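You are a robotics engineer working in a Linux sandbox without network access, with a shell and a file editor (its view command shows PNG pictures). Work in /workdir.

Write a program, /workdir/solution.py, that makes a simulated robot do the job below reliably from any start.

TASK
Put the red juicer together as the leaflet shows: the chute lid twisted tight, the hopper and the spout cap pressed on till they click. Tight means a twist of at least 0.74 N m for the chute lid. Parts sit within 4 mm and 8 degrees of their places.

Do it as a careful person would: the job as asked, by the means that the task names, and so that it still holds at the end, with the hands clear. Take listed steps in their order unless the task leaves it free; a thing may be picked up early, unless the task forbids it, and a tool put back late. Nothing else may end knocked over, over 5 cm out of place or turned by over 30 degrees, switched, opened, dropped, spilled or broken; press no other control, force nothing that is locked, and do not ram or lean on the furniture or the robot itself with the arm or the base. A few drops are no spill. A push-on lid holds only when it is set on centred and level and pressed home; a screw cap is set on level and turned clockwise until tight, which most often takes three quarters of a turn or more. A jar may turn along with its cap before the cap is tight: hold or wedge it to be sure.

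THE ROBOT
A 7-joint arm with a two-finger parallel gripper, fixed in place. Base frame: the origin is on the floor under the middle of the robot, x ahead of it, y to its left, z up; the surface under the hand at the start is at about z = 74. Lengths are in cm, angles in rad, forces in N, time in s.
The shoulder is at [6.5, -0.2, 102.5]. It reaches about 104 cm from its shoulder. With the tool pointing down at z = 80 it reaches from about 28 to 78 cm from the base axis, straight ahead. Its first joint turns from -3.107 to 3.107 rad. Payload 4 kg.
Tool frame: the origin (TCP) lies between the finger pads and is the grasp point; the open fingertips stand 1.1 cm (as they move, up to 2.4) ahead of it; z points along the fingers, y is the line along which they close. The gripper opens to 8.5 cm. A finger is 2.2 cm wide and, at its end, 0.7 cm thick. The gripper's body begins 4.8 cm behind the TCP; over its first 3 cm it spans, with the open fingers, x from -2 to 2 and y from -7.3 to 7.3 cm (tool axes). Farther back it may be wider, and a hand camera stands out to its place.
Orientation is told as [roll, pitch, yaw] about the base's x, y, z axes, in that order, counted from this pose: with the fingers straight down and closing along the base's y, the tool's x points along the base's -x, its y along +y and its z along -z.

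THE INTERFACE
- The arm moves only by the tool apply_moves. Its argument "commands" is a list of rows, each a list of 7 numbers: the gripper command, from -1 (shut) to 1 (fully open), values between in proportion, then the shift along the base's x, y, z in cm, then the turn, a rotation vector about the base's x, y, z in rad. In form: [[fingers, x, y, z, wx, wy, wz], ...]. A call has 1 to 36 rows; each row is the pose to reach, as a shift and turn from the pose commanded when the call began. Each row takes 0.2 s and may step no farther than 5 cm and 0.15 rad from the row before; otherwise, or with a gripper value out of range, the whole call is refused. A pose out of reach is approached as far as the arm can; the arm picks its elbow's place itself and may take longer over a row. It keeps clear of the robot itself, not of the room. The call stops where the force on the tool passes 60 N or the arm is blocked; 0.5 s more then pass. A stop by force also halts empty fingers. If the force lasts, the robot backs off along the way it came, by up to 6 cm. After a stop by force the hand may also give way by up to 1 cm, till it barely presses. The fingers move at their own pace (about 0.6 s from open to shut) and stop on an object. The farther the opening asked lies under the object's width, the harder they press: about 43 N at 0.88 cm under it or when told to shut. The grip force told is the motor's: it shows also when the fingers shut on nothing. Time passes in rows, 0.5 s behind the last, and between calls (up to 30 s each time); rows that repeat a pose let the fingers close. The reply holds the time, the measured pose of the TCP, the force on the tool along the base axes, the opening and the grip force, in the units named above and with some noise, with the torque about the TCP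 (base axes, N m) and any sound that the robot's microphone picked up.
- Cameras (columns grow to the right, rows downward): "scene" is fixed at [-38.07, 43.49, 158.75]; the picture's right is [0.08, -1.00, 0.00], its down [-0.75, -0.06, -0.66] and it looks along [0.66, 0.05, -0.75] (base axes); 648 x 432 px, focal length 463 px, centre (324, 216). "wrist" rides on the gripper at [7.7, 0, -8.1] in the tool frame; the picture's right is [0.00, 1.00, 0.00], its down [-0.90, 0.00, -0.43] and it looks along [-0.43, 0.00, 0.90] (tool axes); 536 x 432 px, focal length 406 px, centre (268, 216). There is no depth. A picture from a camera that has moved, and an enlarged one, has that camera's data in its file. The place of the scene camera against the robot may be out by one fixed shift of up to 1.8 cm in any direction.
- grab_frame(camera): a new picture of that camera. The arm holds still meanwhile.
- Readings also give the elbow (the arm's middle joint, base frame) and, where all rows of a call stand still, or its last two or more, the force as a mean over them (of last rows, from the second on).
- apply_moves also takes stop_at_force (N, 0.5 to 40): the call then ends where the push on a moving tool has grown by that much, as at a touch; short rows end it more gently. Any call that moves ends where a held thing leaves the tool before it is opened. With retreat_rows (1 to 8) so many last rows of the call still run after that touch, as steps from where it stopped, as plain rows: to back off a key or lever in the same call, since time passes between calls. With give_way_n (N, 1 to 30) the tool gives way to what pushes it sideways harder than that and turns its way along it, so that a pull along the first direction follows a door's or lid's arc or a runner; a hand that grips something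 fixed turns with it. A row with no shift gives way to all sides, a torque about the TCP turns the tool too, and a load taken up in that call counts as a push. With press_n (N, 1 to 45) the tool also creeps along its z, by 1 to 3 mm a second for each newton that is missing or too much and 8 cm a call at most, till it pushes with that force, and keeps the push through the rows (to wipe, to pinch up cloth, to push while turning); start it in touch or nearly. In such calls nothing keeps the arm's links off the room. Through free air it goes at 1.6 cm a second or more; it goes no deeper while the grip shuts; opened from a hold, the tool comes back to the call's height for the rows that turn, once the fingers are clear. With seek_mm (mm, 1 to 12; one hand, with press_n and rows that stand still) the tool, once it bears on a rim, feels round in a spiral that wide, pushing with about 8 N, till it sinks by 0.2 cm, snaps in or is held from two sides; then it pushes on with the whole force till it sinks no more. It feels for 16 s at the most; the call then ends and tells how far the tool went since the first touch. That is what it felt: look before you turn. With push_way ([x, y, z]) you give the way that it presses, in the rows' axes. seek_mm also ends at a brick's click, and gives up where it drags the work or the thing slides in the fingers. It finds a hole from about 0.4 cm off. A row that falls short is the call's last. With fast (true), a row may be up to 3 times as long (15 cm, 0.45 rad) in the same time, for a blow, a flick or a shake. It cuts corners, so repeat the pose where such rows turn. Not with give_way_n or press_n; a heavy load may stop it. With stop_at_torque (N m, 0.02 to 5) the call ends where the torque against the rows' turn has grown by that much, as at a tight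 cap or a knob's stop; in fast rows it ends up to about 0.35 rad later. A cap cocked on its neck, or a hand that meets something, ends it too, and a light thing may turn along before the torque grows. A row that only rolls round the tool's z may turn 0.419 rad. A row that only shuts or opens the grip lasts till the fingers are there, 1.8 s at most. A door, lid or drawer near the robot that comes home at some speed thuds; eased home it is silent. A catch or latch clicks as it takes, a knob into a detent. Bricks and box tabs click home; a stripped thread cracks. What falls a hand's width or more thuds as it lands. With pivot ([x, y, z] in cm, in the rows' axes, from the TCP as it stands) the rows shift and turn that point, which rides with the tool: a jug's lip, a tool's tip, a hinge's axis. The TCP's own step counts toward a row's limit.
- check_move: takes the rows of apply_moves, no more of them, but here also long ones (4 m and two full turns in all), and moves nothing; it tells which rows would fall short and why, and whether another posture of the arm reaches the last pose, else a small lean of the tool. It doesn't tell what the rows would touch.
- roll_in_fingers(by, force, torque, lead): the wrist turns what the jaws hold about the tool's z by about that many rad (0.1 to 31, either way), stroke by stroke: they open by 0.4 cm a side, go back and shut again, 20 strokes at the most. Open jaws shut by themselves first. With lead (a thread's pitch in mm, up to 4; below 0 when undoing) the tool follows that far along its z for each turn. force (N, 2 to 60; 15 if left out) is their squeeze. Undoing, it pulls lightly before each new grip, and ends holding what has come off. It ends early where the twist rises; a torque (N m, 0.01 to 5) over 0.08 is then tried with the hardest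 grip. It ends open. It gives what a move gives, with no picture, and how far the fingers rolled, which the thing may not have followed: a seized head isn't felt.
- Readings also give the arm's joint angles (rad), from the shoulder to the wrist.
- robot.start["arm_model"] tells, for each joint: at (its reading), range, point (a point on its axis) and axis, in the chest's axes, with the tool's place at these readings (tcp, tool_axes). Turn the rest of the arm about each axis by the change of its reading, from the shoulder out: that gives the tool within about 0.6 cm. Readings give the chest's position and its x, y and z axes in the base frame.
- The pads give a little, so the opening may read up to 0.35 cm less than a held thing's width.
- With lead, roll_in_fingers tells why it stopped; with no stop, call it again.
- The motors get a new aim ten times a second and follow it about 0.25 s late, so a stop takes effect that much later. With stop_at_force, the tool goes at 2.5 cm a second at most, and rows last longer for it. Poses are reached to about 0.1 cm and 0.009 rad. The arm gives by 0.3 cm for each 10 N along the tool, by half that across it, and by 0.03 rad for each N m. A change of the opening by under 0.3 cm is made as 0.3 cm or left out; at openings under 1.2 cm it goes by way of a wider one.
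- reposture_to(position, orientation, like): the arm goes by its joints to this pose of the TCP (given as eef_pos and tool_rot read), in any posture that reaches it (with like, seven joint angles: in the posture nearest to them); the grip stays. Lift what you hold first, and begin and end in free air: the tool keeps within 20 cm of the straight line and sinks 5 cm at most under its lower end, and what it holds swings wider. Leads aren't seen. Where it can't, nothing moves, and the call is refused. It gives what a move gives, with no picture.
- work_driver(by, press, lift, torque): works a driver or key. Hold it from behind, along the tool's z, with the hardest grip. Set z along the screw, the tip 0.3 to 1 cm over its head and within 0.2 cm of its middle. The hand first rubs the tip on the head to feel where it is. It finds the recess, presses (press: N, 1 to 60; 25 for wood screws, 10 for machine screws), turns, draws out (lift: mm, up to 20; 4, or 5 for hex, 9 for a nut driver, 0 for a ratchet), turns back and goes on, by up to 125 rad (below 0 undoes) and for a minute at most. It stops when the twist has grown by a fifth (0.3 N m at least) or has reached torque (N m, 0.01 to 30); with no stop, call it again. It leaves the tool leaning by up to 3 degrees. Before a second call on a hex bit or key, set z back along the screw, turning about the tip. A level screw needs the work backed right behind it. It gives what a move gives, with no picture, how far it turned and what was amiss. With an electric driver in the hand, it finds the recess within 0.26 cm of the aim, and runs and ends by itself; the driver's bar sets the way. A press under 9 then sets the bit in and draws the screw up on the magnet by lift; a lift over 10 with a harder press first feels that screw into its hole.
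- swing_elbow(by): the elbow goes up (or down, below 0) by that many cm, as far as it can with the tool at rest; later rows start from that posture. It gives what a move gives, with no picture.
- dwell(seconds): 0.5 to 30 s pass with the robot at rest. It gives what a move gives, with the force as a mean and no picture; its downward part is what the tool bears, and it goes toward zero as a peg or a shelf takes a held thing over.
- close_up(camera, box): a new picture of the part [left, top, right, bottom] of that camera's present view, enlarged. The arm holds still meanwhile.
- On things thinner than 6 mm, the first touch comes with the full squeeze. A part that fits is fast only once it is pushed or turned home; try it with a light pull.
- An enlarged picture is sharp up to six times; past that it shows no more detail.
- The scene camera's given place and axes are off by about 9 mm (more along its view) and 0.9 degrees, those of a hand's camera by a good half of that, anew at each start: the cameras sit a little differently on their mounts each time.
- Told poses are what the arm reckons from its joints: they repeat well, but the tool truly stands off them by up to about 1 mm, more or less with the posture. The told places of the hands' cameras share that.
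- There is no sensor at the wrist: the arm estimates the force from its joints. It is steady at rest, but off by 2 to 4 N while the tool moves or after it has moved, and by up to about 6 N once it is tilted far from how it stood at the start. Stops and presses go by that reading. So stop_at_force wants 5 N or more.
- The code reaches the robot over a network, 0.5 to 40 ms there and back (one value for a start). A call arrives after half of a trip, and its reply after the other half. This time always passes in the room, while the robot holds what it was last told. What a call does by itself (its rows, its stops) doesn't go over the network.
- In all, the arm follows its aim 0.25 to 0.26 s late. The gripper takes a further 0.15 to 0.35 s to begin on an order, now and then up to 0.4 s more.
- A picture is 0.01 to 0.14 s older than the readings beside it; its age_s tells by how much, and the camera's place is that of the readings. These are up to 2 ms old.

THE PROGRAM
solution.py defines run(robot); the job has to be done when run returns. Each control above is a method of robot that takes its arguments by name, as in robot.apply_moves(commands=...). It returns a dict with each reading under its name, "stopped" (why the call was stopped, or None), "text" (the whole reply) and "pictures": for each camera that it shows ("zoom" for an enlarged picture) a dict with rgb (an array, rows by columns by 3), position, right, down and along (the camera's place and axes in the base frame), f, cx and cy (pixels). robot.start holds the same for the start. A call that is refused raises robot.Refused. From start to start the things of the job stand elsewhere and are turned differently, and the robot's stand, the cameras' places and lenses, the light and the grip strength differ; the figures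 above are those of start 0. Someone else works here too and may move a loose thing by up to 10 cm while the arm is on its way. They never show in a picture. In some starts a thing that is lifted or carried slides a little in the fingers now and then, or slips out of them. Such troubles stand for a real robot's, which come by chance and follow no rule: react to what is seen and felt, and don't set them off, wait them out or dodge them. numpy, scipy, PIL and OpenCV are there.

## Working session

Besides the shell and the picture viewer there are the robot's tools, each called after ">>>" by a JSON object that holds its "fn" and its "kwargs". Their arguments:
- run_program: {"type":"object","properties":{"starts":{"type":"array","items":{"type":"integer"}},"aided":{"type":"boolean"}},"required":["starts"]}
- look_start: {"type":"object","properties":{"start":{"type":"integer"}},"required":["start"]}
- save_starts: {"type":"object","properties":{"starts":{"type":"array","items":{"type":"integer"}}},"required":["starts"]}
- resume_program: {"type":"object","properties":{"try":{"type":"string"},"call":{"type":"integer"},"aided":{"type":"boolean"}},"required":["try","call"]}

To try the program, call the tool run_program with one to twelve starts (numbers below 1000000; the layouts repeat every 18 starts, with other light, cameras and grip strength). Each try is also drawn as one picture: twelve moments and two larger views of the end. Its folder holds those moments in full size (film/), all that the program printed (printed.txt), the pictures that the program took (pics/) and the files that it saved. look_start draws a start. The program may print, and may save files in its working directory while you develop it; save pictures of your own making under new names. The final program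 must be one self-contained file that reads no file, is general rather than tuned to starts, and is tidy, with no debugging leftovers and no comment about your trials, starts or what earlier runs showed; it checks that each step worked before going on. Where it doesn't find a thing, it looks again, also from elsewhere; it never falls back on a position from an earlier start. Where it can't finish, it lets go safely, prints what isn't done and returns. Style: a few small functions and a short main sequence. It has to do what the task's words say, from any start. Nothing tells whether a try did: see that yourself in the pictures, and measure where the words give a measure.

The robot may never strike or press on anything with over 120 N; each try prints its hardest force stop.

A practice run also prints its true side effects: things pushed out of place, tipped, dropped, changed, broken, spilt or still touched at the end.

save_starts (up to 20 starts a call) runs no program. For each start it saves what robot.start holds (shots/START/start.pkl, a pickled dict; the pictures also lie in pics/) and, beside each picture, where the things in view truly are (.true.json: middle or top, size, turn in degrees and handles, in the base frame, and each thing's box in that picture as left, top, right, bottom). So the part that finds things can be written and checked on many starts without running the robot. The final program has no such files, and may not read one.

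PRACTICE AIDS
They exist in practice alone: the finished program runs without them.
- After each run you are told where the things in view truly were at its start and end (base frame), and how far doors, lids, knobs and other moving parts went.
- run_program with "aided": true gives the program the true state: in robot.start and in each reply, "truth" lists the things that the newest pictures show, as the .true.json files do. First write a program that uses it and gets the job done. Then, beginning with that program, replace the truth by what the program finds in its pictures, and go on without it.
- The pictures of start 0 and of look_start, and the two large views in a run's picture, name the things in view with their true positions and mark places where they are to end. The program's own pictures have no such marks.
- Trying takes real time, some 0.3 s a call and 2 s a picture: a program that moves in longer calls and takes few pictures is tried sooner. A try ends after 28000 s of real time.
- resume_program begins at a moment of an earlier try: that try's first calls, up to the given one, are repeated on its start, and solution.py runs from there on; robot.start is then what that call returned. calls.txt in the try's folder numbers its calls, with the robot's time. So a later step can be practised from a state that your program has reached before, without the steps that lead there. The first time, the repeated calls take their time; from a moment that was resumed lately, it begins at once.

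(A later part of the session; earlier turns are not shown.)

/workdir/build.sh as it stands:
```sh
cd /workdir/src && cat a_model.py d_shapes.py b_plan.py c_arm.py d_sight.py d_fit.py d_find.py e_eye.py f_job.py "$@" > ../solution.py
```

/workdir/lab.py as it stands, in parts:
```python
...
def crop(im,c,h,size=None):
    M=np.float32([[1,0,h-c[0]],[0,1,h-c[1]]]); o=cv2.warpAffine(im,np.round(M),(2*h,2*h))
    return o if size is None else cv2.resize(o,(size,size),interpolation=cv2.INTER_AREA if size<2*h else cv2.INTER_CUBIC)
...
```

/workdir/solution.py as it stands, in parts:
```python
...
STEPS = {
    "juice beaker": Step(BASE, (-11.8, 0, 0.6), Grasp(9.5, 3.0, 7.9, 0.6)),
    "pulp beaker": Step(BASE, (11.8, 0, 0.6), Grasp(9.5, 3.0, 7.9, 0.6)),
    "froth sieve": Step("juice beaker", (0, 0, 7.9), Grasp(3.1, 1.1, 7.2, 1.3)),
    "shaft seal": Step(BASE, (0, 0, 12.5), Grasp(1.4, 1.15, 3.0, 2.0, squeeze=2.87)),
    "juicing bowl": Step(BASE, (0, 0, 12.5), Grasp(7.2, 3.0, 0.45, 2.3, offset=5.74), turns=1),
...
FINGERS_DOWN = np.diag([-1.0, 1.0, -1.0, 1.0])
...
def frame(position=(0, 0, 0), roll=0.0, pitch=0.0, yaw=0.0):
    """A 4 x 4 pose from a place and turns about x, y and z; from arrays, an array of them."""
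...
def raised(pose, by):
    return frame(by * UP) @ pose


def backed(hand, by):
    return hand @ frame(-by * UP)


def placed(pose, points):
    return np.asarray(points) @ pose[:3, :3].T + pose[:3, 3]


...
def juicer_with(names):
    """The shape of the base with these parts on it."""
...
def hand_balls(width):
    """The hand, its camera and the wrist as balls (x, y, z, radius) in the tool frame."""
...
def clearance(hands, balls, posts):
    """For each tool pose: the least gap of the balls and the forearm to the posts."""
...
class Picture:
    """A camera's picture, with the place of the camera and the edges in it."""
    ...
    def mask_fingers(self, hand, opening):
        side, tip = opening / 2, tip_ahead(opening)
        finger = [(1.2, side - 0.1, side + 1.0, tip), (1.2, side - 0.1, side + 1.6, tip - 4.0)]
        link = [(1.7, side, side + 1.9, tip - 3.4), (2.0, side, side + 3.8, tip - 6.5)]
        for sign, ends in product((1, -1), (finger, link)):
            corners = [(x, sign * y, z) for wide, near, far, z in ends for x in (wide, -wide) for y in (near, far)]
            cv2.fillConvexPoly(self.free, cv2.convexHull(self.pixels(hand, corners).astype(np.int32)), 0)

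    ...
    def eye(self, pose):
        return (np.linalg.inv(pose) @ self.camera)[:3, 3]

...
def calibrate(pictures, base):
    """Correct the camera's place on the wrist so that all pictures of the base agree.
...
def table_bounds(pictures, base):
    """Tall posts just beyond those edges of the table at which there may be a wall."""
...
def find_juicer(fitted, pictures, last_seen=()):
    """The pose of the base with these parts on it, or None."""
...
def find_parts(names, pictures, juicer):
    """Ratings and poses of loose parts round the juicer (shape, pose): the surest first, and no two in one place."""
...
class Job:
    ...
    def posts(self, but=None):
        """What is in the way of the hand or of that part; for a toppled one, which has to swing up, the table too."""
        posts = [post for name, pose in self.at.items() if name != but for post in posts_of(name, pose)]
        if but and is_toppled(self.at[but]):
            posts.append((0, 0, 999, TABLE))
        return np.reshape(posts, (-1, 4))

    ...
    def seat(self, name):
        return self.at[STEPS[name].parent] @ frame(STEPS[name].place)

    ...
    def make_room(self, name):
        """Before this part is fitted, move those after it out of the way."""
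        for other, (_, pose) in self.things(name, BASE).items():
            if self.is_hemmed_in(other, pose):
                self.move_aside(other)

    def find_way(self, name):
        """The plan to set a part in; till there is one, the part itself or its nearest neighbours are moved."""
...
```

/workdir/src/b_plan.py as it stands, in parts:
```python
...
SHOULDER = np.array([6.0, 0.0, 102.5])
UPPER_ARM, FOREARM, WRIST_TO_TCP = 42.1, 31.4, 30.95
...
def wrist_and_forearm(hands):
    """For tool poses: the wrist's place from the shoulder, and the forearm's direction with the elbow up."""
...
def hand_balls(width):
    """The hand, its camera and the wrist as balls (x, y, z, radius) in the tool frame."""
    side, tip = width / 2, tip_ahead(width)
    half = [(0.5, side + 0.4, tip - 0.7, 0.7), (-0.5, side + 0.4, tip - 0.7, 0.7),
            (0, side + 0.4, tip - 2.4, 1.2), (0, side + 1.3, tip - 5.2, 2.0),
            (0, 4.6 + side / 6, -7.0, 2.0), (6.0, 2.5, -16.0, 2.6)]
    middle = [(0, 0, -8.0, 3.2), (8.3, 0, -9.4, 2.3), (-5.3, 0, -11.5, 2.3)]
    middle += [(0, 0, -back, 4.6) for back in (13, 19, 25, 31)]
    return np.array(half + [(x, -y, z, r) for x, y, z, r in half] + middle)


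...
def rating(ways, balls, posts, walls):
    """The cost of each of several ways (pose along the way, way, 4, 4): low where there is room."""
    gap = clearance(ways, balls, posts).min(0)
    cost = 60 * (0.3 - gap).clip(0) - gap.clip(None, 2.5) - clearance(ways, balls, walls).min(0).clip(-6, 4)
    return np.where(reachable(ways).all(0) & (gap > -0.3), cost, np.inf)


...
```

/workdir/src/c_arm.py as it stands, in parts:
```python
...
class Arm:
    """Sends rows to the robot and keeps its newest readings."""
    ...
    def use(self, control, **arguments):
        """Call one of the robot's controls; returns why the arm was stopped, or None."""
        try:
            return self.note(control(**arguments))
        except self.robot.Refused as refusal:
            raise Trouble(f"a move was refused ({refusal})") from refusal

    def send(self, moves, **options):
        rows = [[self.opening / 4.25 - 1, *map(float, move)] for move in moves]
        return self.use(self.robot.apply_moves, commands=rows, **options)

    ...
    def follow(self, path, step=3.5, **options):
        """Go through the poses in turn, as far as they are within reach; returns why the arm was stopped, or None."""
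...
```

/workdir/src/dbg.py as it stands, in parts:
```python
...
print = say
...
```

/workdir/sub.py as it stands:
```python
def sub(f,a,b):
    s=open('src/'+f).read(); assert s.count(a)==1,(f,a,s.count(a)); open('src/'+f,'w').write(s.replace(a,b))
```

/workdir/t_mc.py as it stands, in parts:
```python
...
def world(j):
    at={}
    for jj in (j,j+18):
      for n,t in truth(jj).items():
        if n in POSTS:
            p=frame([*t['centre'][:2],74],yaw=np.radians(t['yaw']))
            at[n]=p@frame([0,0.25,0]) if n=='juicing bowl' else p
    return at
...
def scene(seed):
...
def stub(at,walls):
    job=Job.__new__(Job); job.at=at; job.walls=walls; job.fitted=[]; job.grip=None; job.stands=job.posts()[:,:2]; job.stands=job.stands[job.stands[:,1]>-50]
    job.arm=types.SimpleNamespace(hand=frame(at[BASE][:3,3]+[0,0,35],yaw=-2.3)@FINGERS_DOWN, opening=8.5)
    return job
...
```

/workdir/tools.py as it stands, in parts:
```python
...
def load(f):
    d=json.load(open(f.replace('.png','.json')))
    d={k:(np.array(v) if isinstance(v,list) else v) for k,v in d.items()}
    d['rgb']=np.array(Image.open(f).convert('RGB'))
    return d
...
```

```bash
cd /workdir && cat runs/051_start150/printed.txt; grep -n -i -E "block|stop" runs/051_start150/calls.txt | head; python - <<'EOF'
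import glob, numpy as np, json
from PIL import Image, ImageDraw
for s,out in ((150,'v.png'),(159,'v2.png')):
    fs = sorted(glob.glob(f'runs/051_start{s}/pics/*_wrist.png'))[13:]
    W,H=122,98
    im=Image.new('RGB',(W*11,H*((len(fs)+10)//11)))
    for i,f in enumerate(fs):
        p=Image.open(f).convert('RGB').resize((W,H)); ImageDraw.Draw(p).text((3,3),f.split('/')[-1][:3],fill=(0,0,255)); im.paste(p,(i%11*W,i//11*H))
    im.save(out)
ends = {
148:((40.5,33.6,-44),(32.1,42.0),(49.0,25.5),(32.1,42.1),(40.5,33.5),(33.2,40.8),(40.6,33.6)),
149:((36.6,36.3,-45),(28.1,44.5),(44.9,27.9),(28.1,44.3),(36.7,36.3),(29.2,43.6),(36.7,36.3)),
150:((36.6,36.3,-45),(28.2,44.6),(45.0,27.8),(28.1,44.7),(36.7,36.3),(29.2,43.6),(36.7,36.3)),
151:((22.9,37.6,-45),(14.5,46.0),(np.nan,np.nan),(14.5,45.9),(23.0,37.8),(15.5,45.1),(22.9,37.7)),
152:((38.7,39.2,-45),(30.3,47.4),(47.1,30.9),(30.3,47.4),(38.8,39.2),(31.2,46.4),(38.7,39.2)),
153:((43.6,36.3,-45),(35.3,44.6),(52.0,27.9),(35.3,44.5),(43.5,36.3),(36.0,43.4),(43.6,36.3)),
154:((40.1,32.7,-45),(31.8,41.1),(48.5,24.4),(31.7,41.1),(40.2,32.8),(32.6,39.9),(40.1,32.7)),
155:((33.0,46.9,-45),(24.6,55.3),(41.4,38.6),(24.7,55.2),(32.9,47.0),(25.5,54.2),(32.9,46.9)),
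156:((31.1,39.4,-41.5),(22.1,47.3),(40.0,31.7),(22.0,47.3),(31.0,39.5),(23.2,46.3),(31.0,39.5)),
157:((48.3,14.4,-89),(48.2,26.2),(48.5,2.6),(48.2,26.3),(48.2,14.2),(48.0,24.7),(48.3,14.3)),
158:((45.8,20.4,-92),(46.2,32.2),(45.4,8.6),(46.2,32.2),(45.8,20.5),(46.1,30.9),(45.8,20.6)),
159:((23.9,38.3,-45),(15.5,46.6),(32.2,29.9),(15.5,46.7),(23.8,38.3),(16.3,45.5),(23.8,38.3))}
print('juice pulp sieve pusher cap lid/hopper (mm off)')
for s,(b,*ps) in ends.items():
    u=np.array([np.cos(np.radians(b[2])),np.sin(np.radians(b[2]))])
    print(s,[round(10*float(np.linalg.norm(np.array(p)-b[:2]-u*x)),1) for p,x in zip(ps,(-11.8,11.8,-11.8,0,-10.4,0))])
EOF
```

```text
Trying again: the arm has stopped in row 2: the arm was blocked; the commanded pose is now the measured one.
The juicer is put together.
juice pulp sieve pusher cap lid/hopper (mm off)
148 [2.2, 1.0, 3.2, 1.0, 1.8, 1.0]
149 [2.1, 0.7, 3.8, 1.0, 0.7, 1.0]
150 [0.7, 1.7, 1.7, 1.0, 0.7, 1.0]
151 [0.8, nan, 0.7, 2.2, 1.5, 1.0]
152 [1.5, 0.7, 1.5, 1.0, 2.1, 0.0]
153 [0.6, 0.8, 1.5, 1.0, 3.5, 0.0]
154 [0.7, 0.7, 0.8, 1.4, 2.1, 0.0]
155 [0.8, 0.7, 0.6, 1.4, 1.6, 1.0]
156 [1.8, 1.3, 2.7, 1.4, 1.1, 1.4]
157 [1.1, 0.1, 1.5, 2.2, 1.5, 1.0]
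158 [0.1, 0.1, 0.1, 1.0, 1.2, 2.0]
159 [0.7, 0.7, 0.8, 1.0, 2.9, 1.0]
```

View /workdir/v.png

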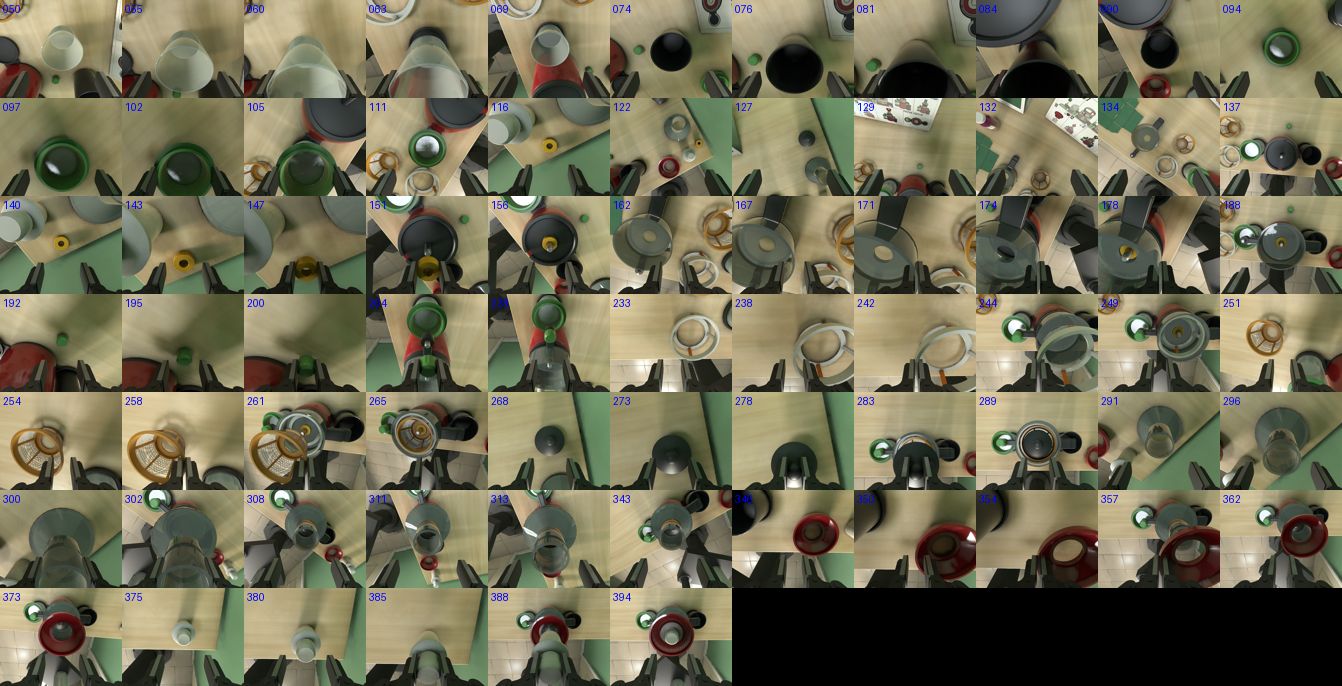

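View /workdir/v2.png

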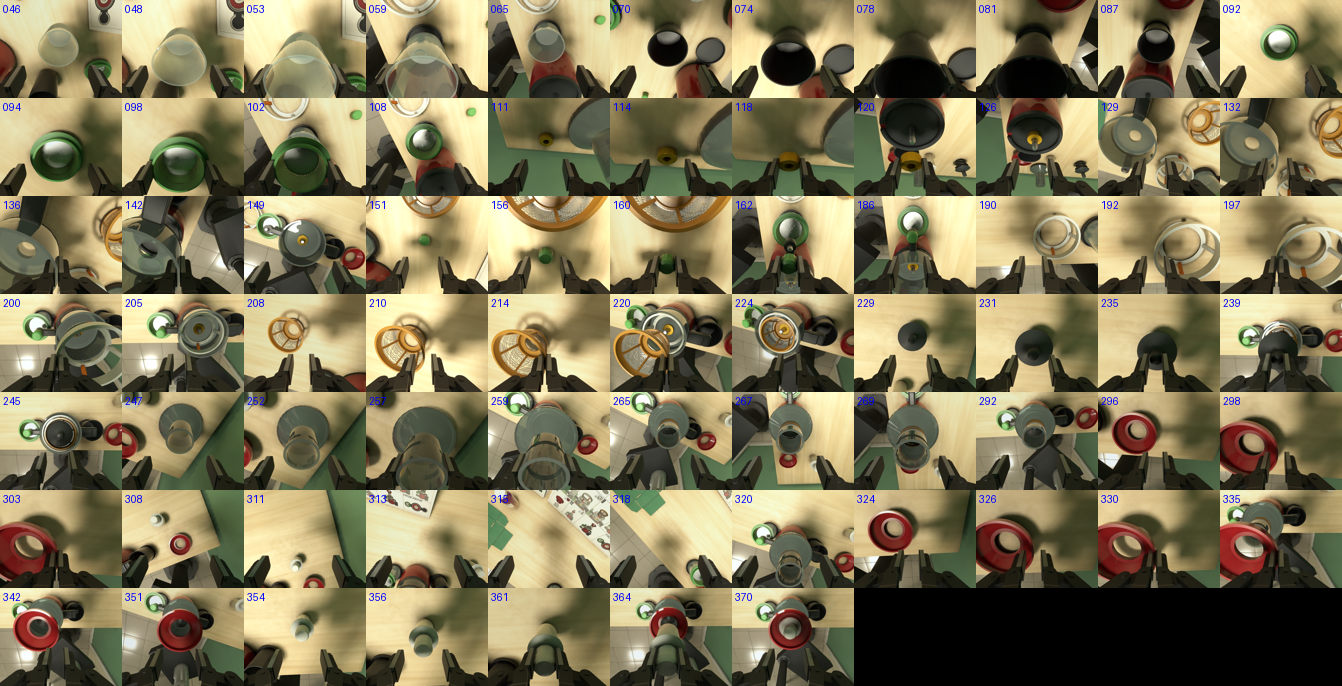

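```bash
cd /workdir && python - <<'EOF'
import glob
calls=[l.split() for l in open('runs/051_start150/calls.txt')]
g=[c for c in calls if c[-1]=='grab_frame']
fs=[f for f in sorted(glob.glob('runs/051_start150/pics/*.png')) if '/000_' not in f]
m={f.split('/')[-1][:3]:c for f,c in zip(fs,g)}
print(len(g),len(fs),m['116'],m['122'],m['140'],m['143'])
a=int(m['116'][0]); print(calls[a-6:a+7]); a=int(m['140'][0]); print(calls[a-3:a+4])
for n in ('116','140','143'): print(open(f'runs/051_start150/pics/{n}_wrist.json').read())
EOF
cat > src/show.py <<'EOF'


def run(robot):
    print(robot.start["text"][:900])
    robot.grab_frame(camera="scene")
    robot.grab_frame(camera="wrist")
EOF
sh build.sh show.py
```

```text
85 85 ['98', '173.6', 's', 'grab_frame'] ['103', '183.1', 's', 'grab_frame'] ['119', '221.8', 's', 'grab_frame'] ['122', '224.3', 's', 'grab_frame']
[['93', '166.1', 's', 'apply_moves'], ['94', '166.1', 's', 'grab_frame'], ['95', '172.1', 's', 'apply_moves'], ['96', '172.8', 's', 'apply_moves'], ['97', '173.6', 's', 'apply_moves'], ['98', '173.6', 's', 'grab_frame'], ['99', '175.5', 's', 'apply_moves'], ['100', '177.0', 's', 'apply_moves'], ['101', '178.7', 's', 'apply_moves'], ['102', '183.1', 's', 'apply_moves'], ['103', '183.1', 's', 'grab_frame'], ['104', '185.9', 's', 'apply_moves'], ['105', '187.4', 's', 'apply_moves']]
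[['117', '199.2', 's', 'grab_frame'], ['118', '221.7', 's', 'apply_moves'], ['119', '221.8', 's', 'grab_frame'], ['120', '223.5', 's', 'apply_moves'], ['121', '224.3', 's', 'apply_moves'], ['122', '224.3', 's', 'grab_frame'], ['123', '225.8', 's', 'apply_moves']]
{"position": [63.11, 9.57, 93.75], "right": [0.9681, 0.2506, -0.0034], "down": [0.2284, -0.8761, 0.4245], "along": [0.1034, -0.4118, -0.9054], "f": 405.8, "cx": 268.0, "cy": 216.0, "age_s": 0.041}
{"position": [63.0, 9.62, 93.76], "right": [0.9641, 0.2659, 0.0004], "down": [0.2396, -0.8691, 0.4328], "along": [0.1153, -0.4172, -0.9015], "f": 405.8, "cx": 268.0, "cy": 216.0, "age_s": 0.028}
{"position": [62.84, 9.71, 86.66], "right": [0.962, 0.273, -0.0007], "down": [0.2463, -0.8668, 0.4335], "along": [0.1178, -0.4172, -0.9011], "f": 405.8, "cx": 268.0, "cy": 216.0, "age_s": 0.029}
```

>>> {"fn": "resume_program", "kwargs": {"try": "051_start150", "call": 99}}

```text
start 150: the program ran to its end; ended at 176 s after 2 calls; force stops 0; side effects: none; picture: runs/052_start150/film.png
truly, at the start (base frame, cm): motor base middle [36.6, 36.3, 82.2], turned -45.0 degrees; juice beaker middle [41.5, 56.1, 78.8], turned 58.0 degrees; pulp beaker middle [54.7, 47.5, 78.8], turned 86.0 degrees; froth sieve middle [72.0, 39.1, 75.5], turned -148.0 degrees; juicing bowl middle [9.7, 63.8, 77.6], turned 42.0 degrees; wiper cage middle [16.3, 49.4, 76.5], turned 134.0 degrees; cone strainer middle [25.9, 58.7, 76.8], turned -114.0 degrees; screw auger middle [80.8, 26.5, 78.4], turned 96.0 degrees; food pusher middle [58.4, 6.6, 79.6], turned -123.0 degrees; spout cap middle [46.6, 42.4, 75.0], turned 130.0 degrees; chute lid middle [69.3, 14.6, 79.6], turned 38.0 degrees; feed hopper middle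 [50.2, 13.3, 76.2], turned -55.0 degrees
truly, at the end (base frame, cm): motor base middle [36.6, 36.3, 82.2], turned -45.0 degrees; juice beaker middle [28.2, 44.6, 79.4], turned 64.0 degrees; pulp beaker middle [45.0, 27.8, 79.4], turned 92.0 degrees; froth sieve middle [28.1, 44.7, 84.1], turned -167.0 degrees; shaft seal middle [64.9, 2.3, 74.7], turned 131.0 degrees; juicing bowl middle [9.7, 63.8, 77.6], turned 42.0 degrees; wiper cage middle [16.3, 49.4, 76.5], turned 134.0 degrees; cone strainer middle [25.9, 58.7, 76.8], turned -114.0 degrees; screw auger middle [80.8, 26.5, 78.4], turned 96.0 degrees; food pusher middle [58.4, 6.6, 79.6], turned -123.0 degrees; spout cap middle [46.6, 42.4, 75.0], turned 130.0 degrees; chute lid middle [69.3, 14.6, 79.6], turned 38.0 degrees; feed hopper middle [50.2, 13.3, 76.2], turned -55.0 degrees
truly, parts that move: green tray right inner wall turns from 90 (shut) to 0 (open) degrees: -0 at the start, -0 to -0 on the way, -0 at the end
t: 175.5
eef_pos: [65.05, 2.28, 84.14]
tool_rot: [-0.002, 0.007, -1.318]
ft_force: [-0.9, -0.3, 1.5]
torque: [0.03, -0.28, -0.05]
grip_width: 5.0
grasp_force: 0.0
joint angles: [-0.157, 0.892, -0.394, 1.211, 0.333, 1.105, 1.569]
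elbow: [38.09, -5.71, 129.12]
joints allow a turn about the tool's z of: [5.411, -1.745]
the forearm leant on something, up to 22 N
chest position: [0.02, -0.0, 102.47]
chest axes: [[1.0, 0.0, 0.0], [0.0, 1.0, 0.0], [0.0, 0.0, 1.0]]
stops so far: 1
stopped in row 2: the arm was blocked; the commanded pose is now the measured one
```

```bash
cd /workdir && cp old/solution_051.py solution.py && ls runs/052_start150/pics | tail -4; python - <<'EOF'
from PIL import Image
import glob
a=Image.open('/workdir/runs/052_start150/film.png'); print(a.size)
a.crop((0,600,1280,1000)).save('/workdir/v.png')
f=sorted(glob.glob('/workdir/runs/052_start150/pics/*_scene.png'))[-1]
g=Image.open(f).convert('RGB').resize((1296,864),Image.LANCZOS); g.save('/workdir/v2.png')
EOF
```

```text
119_scene.json
119_scene.png
120_wrist.json
120_wrist.png
(1280, 1000)
```

View /workdir/v2.png

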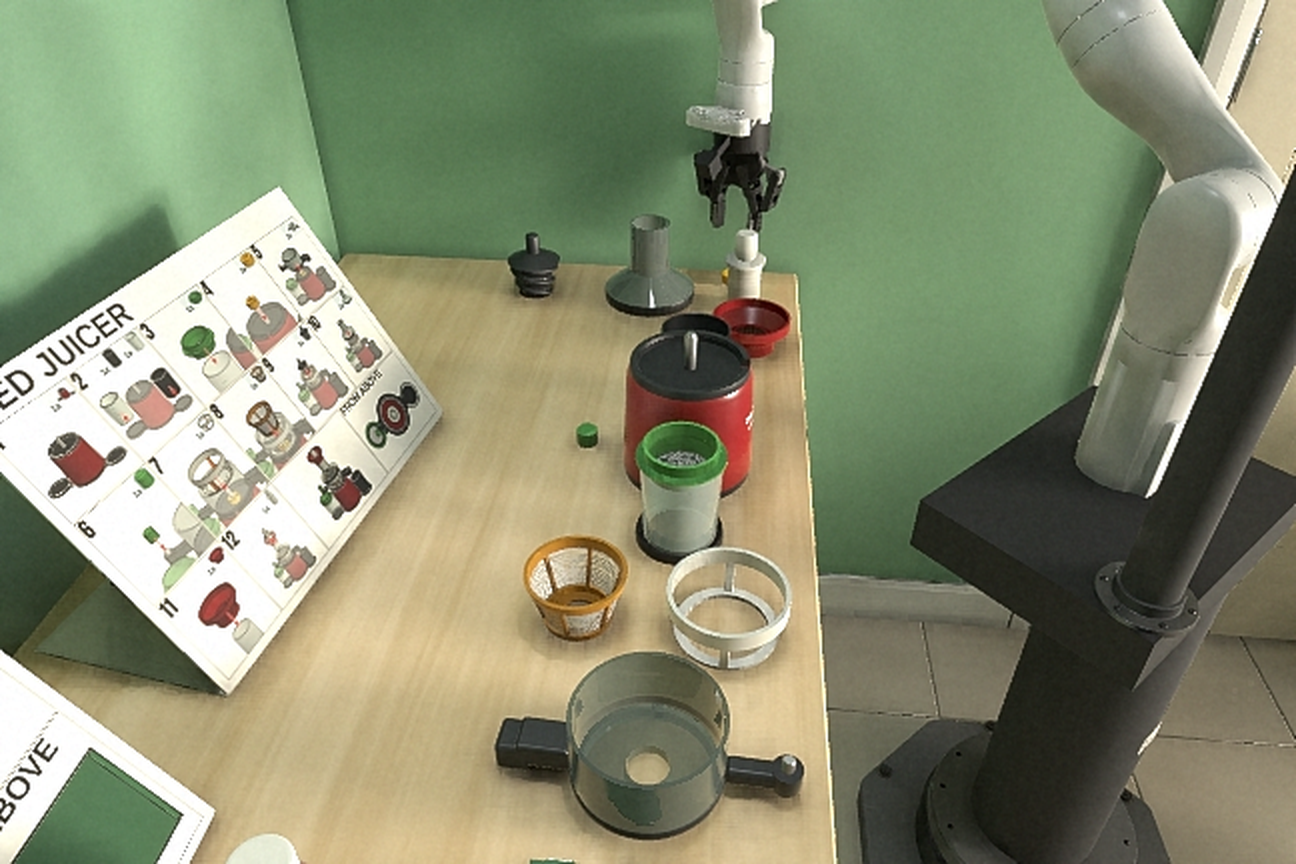

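View /workdir/v.png

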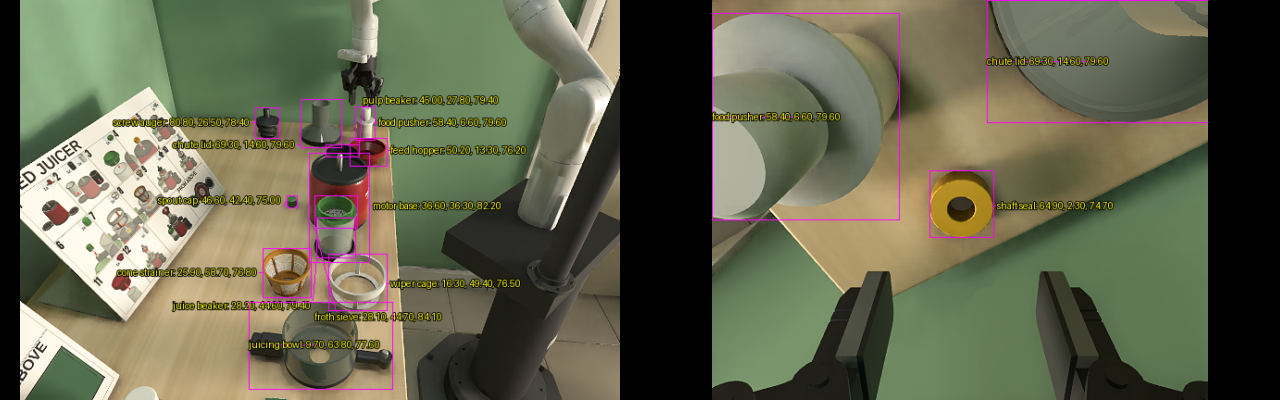

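```bash
cd /workdir && export OMP_NUM_THREADS=1 OPENBLAS_NUM_THREADS=1 && grep -rl "leant" runs/*/printed.txt runs/*/*.txt 2>/dev/null | sort -u | head -20; grep -rh "leant" runs/*/*.txt 2>/dev/null | cut -c1-200 | sort | uniq -c | sort -rn | head; cat src/dbg.py; ls runs/042_start112; python - <<'EOF'
import pickle
s=pickle.load(open('/workdir/shots/0/start.pkl','rb')) if __import__('os').path.exists('/workdir/shots/0/start.pkl') else None
print(s['arm_model'] if s else None)
EOF
ls shots | tr '\n' ' '
```

```text
runs/026_start70/log.txt
runs/052_start150/printed.txt
      1 the forearm leant on something, up to 22 N
      1  #80 apply 4 [48.29, 53.71, 85.74] [0.035, 0.861, -1.309] F [-0.3, 3.0, 1.6] T [-0.42, -0.12, -0.18] w 8.52 0.1 q 0.1 1.1 -0.9 1.4 -0.0 0.5 1.4 ['the upper arm leant on something, up to 56 N', 'hardes
      1  #79 apply 3 [49.87, 53.82, 85.35] [0.061, 0.857, -1.319] F [-3.1, 2.8, -0.3] T [-0.02, -0.26, -0.67] w 8.52 0.1 q 0.1 1.2 -0.9 1.4 0.1 0.5 1.3 ['mean force: [-2.68, 2.96, -0.05]', 'the upper arm lean
      1  #78 apply 3 [49.81, 53.79, 85.27] [0.061, 0.857, -1.319] F [-2.4, 3.3, 0.9] T [-0.06, -0.16, -0.62] w 8.52 0.4 q 0.1 1.2 -0.9 1.4 0.1 0.5 1.3 ['mean force: [2.24, -0.33, -7.56]', 'the upper arm leant
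      1  #77 apply 8 [49.89, 53.43, 84.74] [0.035, 0.84, -1.355] F [-2.1, 2.4, -4.1] T [-0.1, -0.25, -0.32] w 7.85 39.7 q 0.1 1.2 -0.9 1.4 0.1 0.5 1.2 ['the upper arm leant on something, up to 58 N', 'hardest


# ================= development only =================
import builtins, pickle, time, traceback
LOG = open('log.txt', 'w', buffering=1)
def dbg(*a): builtins.print(*a, file=LOG)
def say(*a): dbg(*a); builtins.print(*a)
print = say
SHOTS, STATE = [], dict(tag='start', name=None, known={})


class Logged:
    def __init__(self, robot):
        self._r = robot; self.start = robot.start; self.Refused = robot.Refused; self.n = 0
    def __getattr__(self, name):
        f = getattr(self._r, name)
        def call(**kw):
            r = f(**kw); self.n += 1
            k = {a: (len(b) if a == 'commands' else b) for a, b in kw.items()}
            if name == 'grab_frame':
                job = STATE['job']; seen = {t['name']: t for t in r.get('truth') or []}
                for n, t in seen.items():
                    o = STATE['known'].get(n)
                    if o and n != STATE['name'] and n not in job.fitted and np.hypot(*np.subtract(t['centre'], o['centre'])[:2]) > 0.45:
                        say('   MOVED', n, o['centre'], '->', t['centre'], t['yaw'], t['tilt'], 'at', STATE['name'], self.n)
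                    STATE['known'][n] = t
                callers = [fr.name for fr in traceback.extract_stack()[:-1]][-5:]
                SHOTS.append(dict(call=self.n, tag=callers, name=STATE['name'], hand=job.arm.hand, width=job.arm.width, truth=seen, camera=kw['camera'],
                                  at=dict(job.at), grip=job.grip, fitted=list(job.fitted), correction=job.eye.correction))
                pickle.dump(SHOTS, open('log.pkl', 'wb'))
                dbg(' #%d' % self.n, 'picture', len(SHOTS) + 1, *callers[-4:])
            elif 'eef_pos' in r:
                extra = [l for l in r['text'].split('\n') if l.split(':')[0] not in ('t','eef_pos','tool_rot','ft_force','torque','grip_width','grasp_force','joint angles','elbow','chest position','chest axes',"joints allow a turn about the tool's z of")]
                dbg(' #%d'%self.n, name[:5], *k.values(), r['eef_pos'], r['tool_rot'], 'F', r['ft_force'], 'T', r['torque'], 'w', r['grip_width'], r['grasp_force'], 'q', ' '.join('%.1f'%v for v in r['joint angles']), 'el', r['elbow'], extra or '')
            return r
        return call


def miss(name, pose):
    t = STATE['known'].get(name)
    if not t: return ''
    c = placed(pose, (0, -0.25 * (name == BOWL), t['size'][2] / 2))
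    return 'miss %s yaw %.0f tilt %s' % (np.round(c - t['centre'], 2), (np.degrees(heading(pose)) - t['yaw'] + 180) % 360 - 180 if name in (BASE, BOWL, 'wiper cage') else 0, t['tilt'])


def wrap(owner, name, after):
    f = owner[name] if isinstance(owner, dict) else getattr(owner, name)
    def g(*a, **k):
        r = f(*a, **k); after(r, *a, **k); return r
    owner.__setitem__(name, g) if isinstance(owner, dict) else setattr(owner, name, g)

def _fit(r, shape, *a, **k):
    n = next((n for n, s in SHAPES.items() if s is shape), BASE)
    dbg('   fit', n, '%.2f' % r[0], miss(n, r[1]))
wrap(globals(), 'best_fit', _fit)
wrap(globals(), 'calibrate', lambda r, *a: dbg('   calibrated %.2f' % r[0], r[1][:3, 3].round(2)))
wrap(globals(), 'find_juicer', lambda r, *a: dbg('   juicer', None if r is None else miss(BASE, r)))
wrap(globals(), 'find_parts', lambda r, names, *a: [dbg('   part', n, *(('%.2f' % r[n][0], miss(n, r[n][1])) if n in r else ['MISSING'])) for n in names])
wrap(Job, 'lower', lambda r, s, n, g: (say if np.linalg.norm((s.arm.hand - g)[:2, 3]) > 0.14 else dbg)('   lowered', n, (s.arm.hand - g)[:3, 3].round(2)))
_init, _step, _run = Job.__init__, Job.fit, run
def _i(self, robot): _init(self, robot); STATE['job'] = self
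def _s(self, name): STATE['name'] = name; dbg('=====', name, 't', self.arm.reply['t'], 'cpu %.0f' % time.process_time()); _step(self, name)
Job.__init__, Job.fit = _i, _s
def run(robot):
    _run(Logged(robot))
    dbg('END t', STATE['job'].arm.reply['t'], 'cpu %.0f' % time.process_time())
_aside = Job.move_aside
def _a(self, name):
    was = self.at[name][:2, 3].round(1); STATE['name'], old = name, STATE['name']
    _aside(self, name); STATE['name'] = old
    say('   ASIDE', name, was, '->', self.at[name][:2, 3].round(1), miss(name, self.at[name]))
Job.move_aside = _a
calls.txt
film
film.png
pics
printed.txt
solution.py
{'at': [1.1678, 0.08482, 0.00035, 1.57952, 0.0, 1.4769, 1.97397], 'range': [[-3.05433, 3.05433], [-2.19911, 2.19911], [-3.05433, 3.05433], [0.03491, 2.53073], [-3.05433, 3.05433], [-2.04204, 2.04204], [-3.05433, 3.05433]], 'point': [[6.0, 0.0, -12.84], [6.49, -0.21, 0.0], [7.78, 1.18, 20.96], [7.89, 3.07, 41.92], [15.45, 22.4, 39.98], [19.58, 32.11, 38.99], [19.56, 32.12, 22.24]], 'axis': [[0.0, 0.0, 1.0], [-0.9199, 0.3923, 0.0], [-0.0332, -0.0779, -0.9964], [-0.9197, 0.3925, 0.0], [-0.3908, -0.9157, 0.0935], [-0.9197, 0.3925, 0.0], [-0.0001, -0.0003, 1.0]], 'slides': [False, False, False, False, False, False, False], 'tcp': [19.56, 32.13, 8.04], 'tool_axes': [[-1.0, 0.0002, -0.0001], [0.0002, 1.0, 0.0003], [0.0001, 0.0003, -1.0]]}
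0 1 10 11 12 13 14 15 16 17 18 19 2 20 21 22 23 24 25 26 27 28 29 3 30 31 32 33 34 35 4 5 6 7 8 9 
```

```bash
cd /workdir && export OMP_NUM_THREADS=1 OPENBLAS_NUM_THREADS=1 && ls runs/*/log.txt | wc -l; cat t_mc.py | head -70; cat > t34.py <<'EOF'
import numpy as np, glob, pickle, sys
from tools import load
from solution import *
mount = frame((7.7,0,-8.1)); mount[:3,:3]=Rotation.from_matrix(np.column_stack([[0,1,0],[-.9,0,-.43],[-.43,0,.9]])).as_matrix()
def stock(run):
    fs=[f for f in sorted(glob.glob(run+'/pics/*_wrist.png')) if '/000_' not in f][:12]
    P=[]
    for f in fs:
        p=Picture(load(f),np.eye(4)); p.mask_fingers(p.told@np.linalg.inv(mount),8.5); P.append(p)
    base=find_juicer([],P[:1]); s,c=calibrate(P[1:],base); walls=table_bounds(P[6:],base)
    base=find_juicer([],P[1:],[base])
    found=find_parts(list(STEPS),P[1:],(juicer_with([]),base))
    return base,walls,{n:p for n,(r,p) in found.items()}
if __name__=='__main__':
    base,walls,at=stock('runs/051_start150'); pickle.dump((base,walls,at),open('t34.pkl','wb'))
    hand=frame((65.05,2.28,84.14),-0.002,0.007,-1.318)@FINGERS_DOWN
    print(placed(np.linalg.inv(base),np.c_[walls[:,:2],0*walls[:,0]])[[0,24,-25,-1]].round(1))
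    print('tcp in base',placed(np.linalg.inv(base),hand[:3,3]).round(1))
    for b in hand_balls(5.0): print(b, round(float(clearance(hand,b[None],walls)),2), end='; ')
EOF
python t34.py
```

```text
103
import sys, time, pickle, types
from multiprocessing import Pool
import numpy as np
from tools import truth
import solution as S
from solution import *
def world(j):
    at={}
    for jj in (j,j+18):
      for n,t in truth(jj).items():
        if n in POSTS:
            p=frame([*t['centre'][:2],74],yaw=np.radians(t['yaw']))
            at[n]=p@frame([0,0.25,0]) if n=='juicing bowl' else p
    return at
def P(at,names):
    return np.array([(*placed(at[n],[x,0,0])[:2],r,at[n][2,3]+h) for n in names for x,r,h in POSTS[n]])
def scene(seed):
    rng=np.random.default_rng(seed); j=seed%18
    at=world(j); B=at[BASE]
    loc=np.array([[*placed(np.linalg.inv(B),p[:3,3])[:2],POSTS[n][0][1]] for n,p in at.items()])
    xm=(loc[:,0]+loc[:,2]).max(); ym=(loc[:,1]-loc[:,2]).min(); yM=(loc[:,1]+loc[:,2]).max()
    walls=np.array([(*placed(B,[max(47,xm+3)+3,y,0])[:2],3,200) for y in range(-15,50,3)])
    who=BASE if rng.random()<0.6 else rng.choice([n for n in STEPS if n in at])
    for _ in range(300*(seed<1000)):
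        a=rng.uniform(0,2*np.pi); d=rng.uniform(3,10); t=rng.normal()*0.05 if rng.random()<0.7 else rng.uniform(-0.6,0.6)
        new=frame([d*np.cos(a),d*np.sin(a),0])@at[who]@frame(yaw=t)
        A=P({who:new},[who]); O=P(at,[n for n in at if n!=who])
        gap=np.hypot(A[:,None,0]-O[:,0],A[:,None,1]-O[:,1])-A[:,None,2]-O[:,2]
        l=placed(np.linalg.inv(B),np.c_[A[:,:2],0*A[:,0]])
        if gap.min()>0.0 and (l[:,1]-A[:,2]).min()>ym-2 and (l[:,0]+A[:,2]).max()<xm+2 and (l[:,1]+A[:,2]).max()<yM+3:
            at[who]=new; break
    return at,walls,who
def stub(at,walls):
    job=Job.__new__(Job); job.at=at; job.walls=walls; job.fitted=[]; job.grip=None; job.stands=job.posts()[:,:2]; job.stands=job.stands[job.stands[:,1]>-50]
    job.arm=types.SimpleNamespace(hand=frame(at[BASE][:3,3]+[0,0,35],yaw=-2.3)@FINGERS_DOWN, opening=8.5)
    return job
def play(at,walls):
    job=stub(at,walls); out=[]
    def grasp(n,g): out.append('aside '+n); job.grip=g
    job.grasp=grasp; job.arm.go=lambda *a,**k:None; job.let_go=lambda n:None
    job.eye=types.SimpleNamespace(locate=lambda n,p,*a:p)
    for n,s in STEPS.items():
        if n not in at: at[n]=frame([0,-60,74])
    for n,s in STEPS.items():
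        job.make_room(n)
        plan=job.plan(n,job.seat(n))
        if plan:
            g,st,rise=plan; take=at[n]@g
            gap=clearance(np.array([take,backed(take,4),backed(take,9),raised(take,14)]),hand_balls(s.grasp.width+s.grasp.play),job.posts(n)).min()
            if gap<0.3: out.append('tight %s %.2f'%(n,gap))
            job.arm.hand=raised(backed(st@g,7),2+s.drop)
        else:
            out.append('FAIL '+n); st=job.seat(n)
        at[n]=st; job.fitted.append(n)
    return out
def trial(seed):
    if seed<0:
        _,walls,_=scene(12); at=world(12); who=BASE
        at[BASE]=frame([35.2,46.2,74],yaw=np.radians(-9)); at['screw auger']=frame([45.0,49.6,74]) if seed==-1 else frame([45.5,51.7,74])
    else: at,walls,who=scene(seed)
    return seed,str(who),play(at,walls)
if __name__=='__main__':
    t0=time.time()
    with Pool(2) as p:
        res=[]
        for r in p.imap_unordered(trial,eval(sys.argv[1])):
            res.append(r)
            if r[2]: print(r,flush=True)
    print(len(res),sum(bool(r[2]) for r in res),'%.0fs'%(time.time()-t0))
[[ 51.9  56.5 -74. ]
 [ 51.7 -30.5 -74. ]
 [ 51.9  56.5 -74. ]
 [ 51.7 -30.5 -74. ]]
tcp in base [44.1 -3.9 10.1]
[0.5        2.9        1.25017301 0.7       ] 2.93; [-0.5         2.9         1.25017301  0.7       ] 2.07; [ 0.          2.9        -0.44982699  1.2       ] 1.98; [ 0.          3.8        -3.24982699  2.        ] 0.76; [ 0.          5.01666667 -7.          2.        ] 0.37; [  6.    2.5 -16.    2.6] 3.7; [ 0.5        -2.9         1.25017301  0.7       ] 3.7; [-0.5        -2.9         1.25017301  0.7       ] 3.7; [ 0.         -2.9        -0.44982699  1.2       ] 3.7; [ 0.         -3.8        -3.24982699  2.        ] 3.7; [ 0.         -5.01666667 -7.          2.        ] 3.7; [  6.   -2.5 -16.    2.6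] 3.7; [ 0.   0.  -8.   3.2] 1.48; [ 8.3  0.  -9.4  2.3] 3.7; [ -5.3   0.  -11.5   2.3] -1.93; [  0.    0.  -13.    4.6] 0.04; [  0.    0.  -19.    4.6] 0.0; [  0.    0.  -25.    4.6] -0.04; [  0.    0.  -31.    4.6] -0.09; 
```

```bash
cd /workdir && cat > src/wall.py <<'EOF'


def run(robot):
    arm = Arm(robot)
    arm.opening = 5.0
    base = frame((36.6, 36.3, 74), yaw=np.radians(-45))
    u = base[:3, 0]
    for y, yaw, pitch, z in ((-3.9, -1.318, 0.0, 18), (-3.9, -1.318, 0.2, 18), (-3.9, -0.785, 0.25, 18), (-3.9, -2.356, 0.0, 18), (12, -1.318, 0.0, 18)):
        hand = frame(placed(base, (39, y, z)), 0, pitch, yaw) @ FINGERS_DOWN
        arm.follow([hand]); arm.follow([hand])
        if pitch == 0 and y > 0:
            arm.use(robot.swing_elbow, by=10)
        for i in range(40):
            stopped = arm.send([np.r_[0.3 * u, 0, 0, 0]] * 2)
            lean = [l for l in arm.reply["text"].split("\n") if "leant" in l]
            if stopped or lean or abs(arm.force @ u) > 7:
                break
        inv = np.linalg.inv(base)
        balls = hand_balls(5.0)
        far = placed(inv @ arm.hand, balls[:, :3])[:, 0] + balls[:, 3]
        wrist = placed(inv, SHOULDER + wrist_and_forearm(arm.hand)[0])
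        print(y, yaw, pitch, "tcp x %.1f" % placed(inv, arm.hand[:3, 3])[0], "wrist x %.1f" % wrist[0], "far %.1f" % far.max(), balls[far.argmax()],
              lean, stopped, arm.force, arm.reply["torque"], np.round(arm.reply["joint angles"], 2))
        arm.send([np.r_[-2 * u, 0, 0, 0], np.r_[-4 * u, 0, 0, 0]])
EOF
sh build.sh wall.py
```

```text
(no output)
```

>>> {"fn": "resume_program", "kwargs": {"try": "051_start150", "call": 98}}

```text
start 150: the program ran to its end; ended at 249 s after 75 calls; force stops 0; side effects: none; picture: runs/053_start150/film.png
truly, at the start (base frame, cm): motor base middle [36.6, 36.3, 82.2], turned -45.0 degrees; juice beaker middle [41.5, 56.1, 78.8], turned 58.0 degrees; pulp beaker middle [54.7, 47.5, 78.8], turned 86.0 degrees; froth sieve middle [72.0, 39.1, 75.5], turned -148.0 degrees; juicing bowl middle [9.7, 63.8, 77.6], turned 42.0 degrees; wiper cage middle [16.3, 49.4, 76.5], turned 134.0 degrees; cone strainer middle [25.9, 58.7, 76.8], turned -114.0 degrees; screw auger middle [80.8, 26.5, 78.4], turned 96.0 degrees; food pusher middle [58.4, 6.6, 79.6], turned -123.0 degrees; spout cap middle [46.6, 42.4, 75.0], turned 130.0 degrees; chute lid middle [69.3, 14.6, 79.6], turned 38.0 degrees; feed hopper middle [50.2, 13.3, 76.2], turned -55.0 degrees
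truly, at the end (base frame, cm): motor base middle [36.6, 36.3, 82.2], turned -45.0 degrees; juice beaker middle [28.2, 44.6, 79.4], turned 64.0 degrees; pulp beaker middle [45.0, 27.8, 79.4], turned 92.0 degrees; froth sieve middle [28.1, 44.7, 84.1], turned -167.0 degrees; shaft seal middle [64.9, 2.3, 74.7], turned 131.0 degrees; juicing bowl middle [9.7, 63.8, 77.6], turned 42.0 degrees; wiper cage middle [16.3, 49.4, 76.5], turned 134.0 degrees; cone strainer middle [25.9, 58.7, 76.8], turned -114.0 degrees; screw auger middle [80.8, 26.5, 78.4], turned 96.0 degrees; food pusher middle [58.4, 6.6, 79.6], turned -123.0 degrees; spout cap middle [46.6, 42.4, 75.0], turned 130.0 degrees; chute lid middle [69.3, 14.6, 79.6], turned 38.0 degrees; feed hopper middle [50.2, 13.3, 76.2], turned -55.0 degrees
truly, parts that move: green tray right inner wall turns from 90 (shut) to 0 (open) degrees: -0 at the start, -0 to -0 on the way, -0 at the end
-3.9 -1.318 0.0 tcp x 44.3 wrist x 44.5 far 51.2 [ -5.3   0.  -11.5   2.3] ['the forearm leant on something, up to 8 N'] None [-0.5 -1.1 -0.2] [0.11, -0.18, -0.16] [-0.15  0.82 -0.41  1.09  0.31  1.3   1.6 ]
-3.9 -1.318 0.2 tcp x 39.2 wrist x 44.6 far 49.2 [  0.    0.  -31.    4.6] ['the forearm leant on something, up to 11 N'] None [-1.3 -0.6  0.7] [-0.01, -0.29, 0.05] [-0.26  0.79 -0.51  1.21  0.16  1.25  1.65]
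-3.9 -0.785 0.25 tcp x 37.1 wrist x 44.5 far 49.2 [  0.    0.  -31.    4.6] ['the forearm leant on something, up to 26 N'] None [-0.7  0.2  2.2] [-0.16, -0.28, -0.12] [-0.25  0.85 -0.6   1.13  0.22  1.38  1.95]
-3.9 -2.356 0.0 tcp x 43.2 wrist x 42.9 far 50.1 [ 0.          5.01666667 -7.          2.        ] [] None [-5.4  4.5  0.7] [-0.46, -0.7, -0.12] [-0.02  0.76 -0.16  1.16  0.12  1.23  0.66]
12 -1.318 0.0 tcp x 44.8 wrist x 43.7 far 51.2 [ -5.3   0.  -11.5   2.3] [] None [-14.8   3.7   0. ] [-0.38, -1.5, -0.7] [ 0.18  1.28 -0.23  0.03  0.24  1.79  1.62]
```

```bash
cd /workdir && export OMP_NUM_THREADS=1 OPENBLAS_NUM_THREADS=1 && cp old/solution_051.py solution.py && cat > t35.py <<'EOF'
import numpy as np, glob, pickle
from multiprocessing import Pool
from tools import load
from solution import *
from t34 import mount
def walls_of(s):
    run=glob.glob(f'runs/04[45]_start{s}')[0]
    fs=[f for f in sorted(glob.glob(run+'/pics/*_wrist.png')) if '/000_' not in f][:12]
    P=[]
    for f in fs:
        p=Picture(load(f),np.eye(4)); p.mask_fingers(p.told@np.linalg.inv(mount),8.5); P.append(p)
    base=find_juicer([],P[:1]); calibrate(P[1:],base); return s%18,base,table_bounds(P[6:],base)
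if __name__=='__main__':
    with Pool(2) as p: R=p.map(walls_of,range(124,142))
    pickle.dump({j:(b,w) for j,b,w in R},open('t35.pkl','wb'))
    for j,b,w in R:
        l=placed(np.linalg.inv(b),np.c_[w[:,:2],0*w[:,0]]); print(j,len(w)//25,l[:,0].min().round(1),l[:,0].max().round(1),l[:,1].min().round(1),l[:,1].max().round(1))
EOF
time python t35.py; cat > t36.py <<'EOF'
import sys, pickle, types, time
from multiprocessing import Pool
import numpy as np
import solution as S
from solution import *
from t_mc import world, stub, scene
W=pickle.load(open('t35.pkl','rb'))
def true_balls(width):
    b=hand_balls(width); b[-1,3]=6.1; return b
def play(seed):
    j=seed%18; at=world(j) if seed<18 else scene(seed)[0]; walls=W[j][1]
    job=stub(at,walls); out=[]
    def grasp(n,g): out.append('aside '+n); job.grip=g
    job.grasp=grasp; job.arm.go=lambda *a,**k:None; job.let_go=lambda n:None
    job.eye=types.SimpleNamespace(locate=lambda n,p,*a:p)
    for n in STEPS:
        if n not in at: at[n]=frame([0,-60,74])
    for n,s in STEPS.items():
        job.make_room(n)
        try: g,st,rise=job.find_way(n)
        except Trouble: out.append('FAIL '+n); st=job.seat(n)
        else:
            take=at[n]@g; way=np.array([take,backed(take,4),backed(take,9),raised(take,14)]); balls=true_balls(s.grasp.width+s.grasp.play)
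            gap=clearance(way,balls,job.posts(n)).min(); wg=clearance(way,balls,walls).min()+1.7
            if (gap<0.3 or wg<1.3) and at[n][1,3]>-50: out.append('%s: parts %.2f wall %.2f pitch %.2f'%(n,gap,wg,np.arccos(-take[2,2])))
            job.arm.hand=raised(backed(st@g,7),2+s.drop)
        at[n]=st; job.fitted.append(n)
    return seed,out
if __name__=='__main__':
    t0=time.time()
    with Pool(2) as p:
        for seed,out in p.imap(play,eval(sys.argv[1])):
            if out: print(seed,out,flush=True)
    print('%.0fs'%(time.time()-t0))
EOF
python t36.py "range(18)"
```

```text
16 1 51.5 51.5 -20.5 54.5
17 1 52.5 52.5 -31.5 55.5
0 1 51.5 51.5 -17.5 55.5
1 2 -56.5 51.5 -24.5 62.5
2 1 52.5 52.5 -19.5 55.5
3 1 51.5 51.5 -17.5 53.5
4 1 52.5 52.5 -28.5 58.5
5 1 51.5 51.5 -31.5 57.5
6 1 51.5 51.5 -30.5 56.5
7 1 53.5 53.5 -14.5 54.5
8 1 53.5 53.5 -33.5 55.5
9 1 51.5 51.5 -19.5 60.5
10 1 51.5 51.5 -29.5 59.5
11 1 51.5 51.5 -25.5 54.5
12 1 54.5 54.5 -18.5 57.5
13 1 52.5 52.5 -16.5 55.5
14 1 52.5 52.5 -35.5 52.5
15 1 52.5 52.5 -28.5 55.5
5 ['shaft seal: parts 3.05 wall 0.88 pitch 0.00']
6 ['shaft seal: parts 1.12 wall 0.88 pitch 0.10']
9 ['shaft seal: parts 0.94 wall 1.14 pitch 0.00']
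62s
real	0m41.065s
user	1m16.438s
sys	0m2.255s
```

```bash
cd /workdir && export OMP_NUM_THREADS=1 OPENBLAS_NUM_THREADS=1 && echo OLD && python t36.py "range(18,54)" && cat > /tmp/e3.py <<'EOF'
from sub import sub
sub('b_plan.py', '''    middle += [(0, 0, -back, 4.6) for back in (13, 19, 25, 31)]
''', '''    middle += [(0, 0, -back, 4.6) for back in (13, 19, 25)] + [(0, 0, -WRIST_TO_TCP, 6.1)]
''')
sub('b_plan.py', '''    gap = clearance(ways, balls, posts).min(0)
    cost = 60 * (0.3 - gap).clip(0) - gap.clip(None, 2.5) - clearance(ways, balls, walls).min(0).clip(-6, 4)
''', '''    gap, to_wall = clearance(ways, balls, posts).min(0), clearance(ways, balls, walls).min(0).clip(-6, 4)
    cost = 60 * (0.3 - gap).clip(0) - gap.clip(None, 2.5) + 5 * (-to_wall).clip(0) - to_wall
''')
EOF
PYTHONPATH=. python /tmp/e3.py && sh build.sh && echo NEW && python t36.py "range(54)"
```

```text
OLD
23 ['aside spout cap', 'shaft seal: parts 3.05 wall 0.88 pitch 0.00']
24 ['shaft seal: parts 1.12 wall 0.88 pitch 0.10']
27 ['shaft seal: parts 0.94 wall 1.14 pitch 0.00']
41 ['shaft seal: parts 3.05 wall 0.88 pitch 0.00']
42 ['shaft seal: parts 1.12 wall 0.88 pitch 0.10']
45 ['shaft seal: parts 0.94 wall 1.14 pitch 0.00']
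153s
NEW
23 ['aside spout cap']
222s
```

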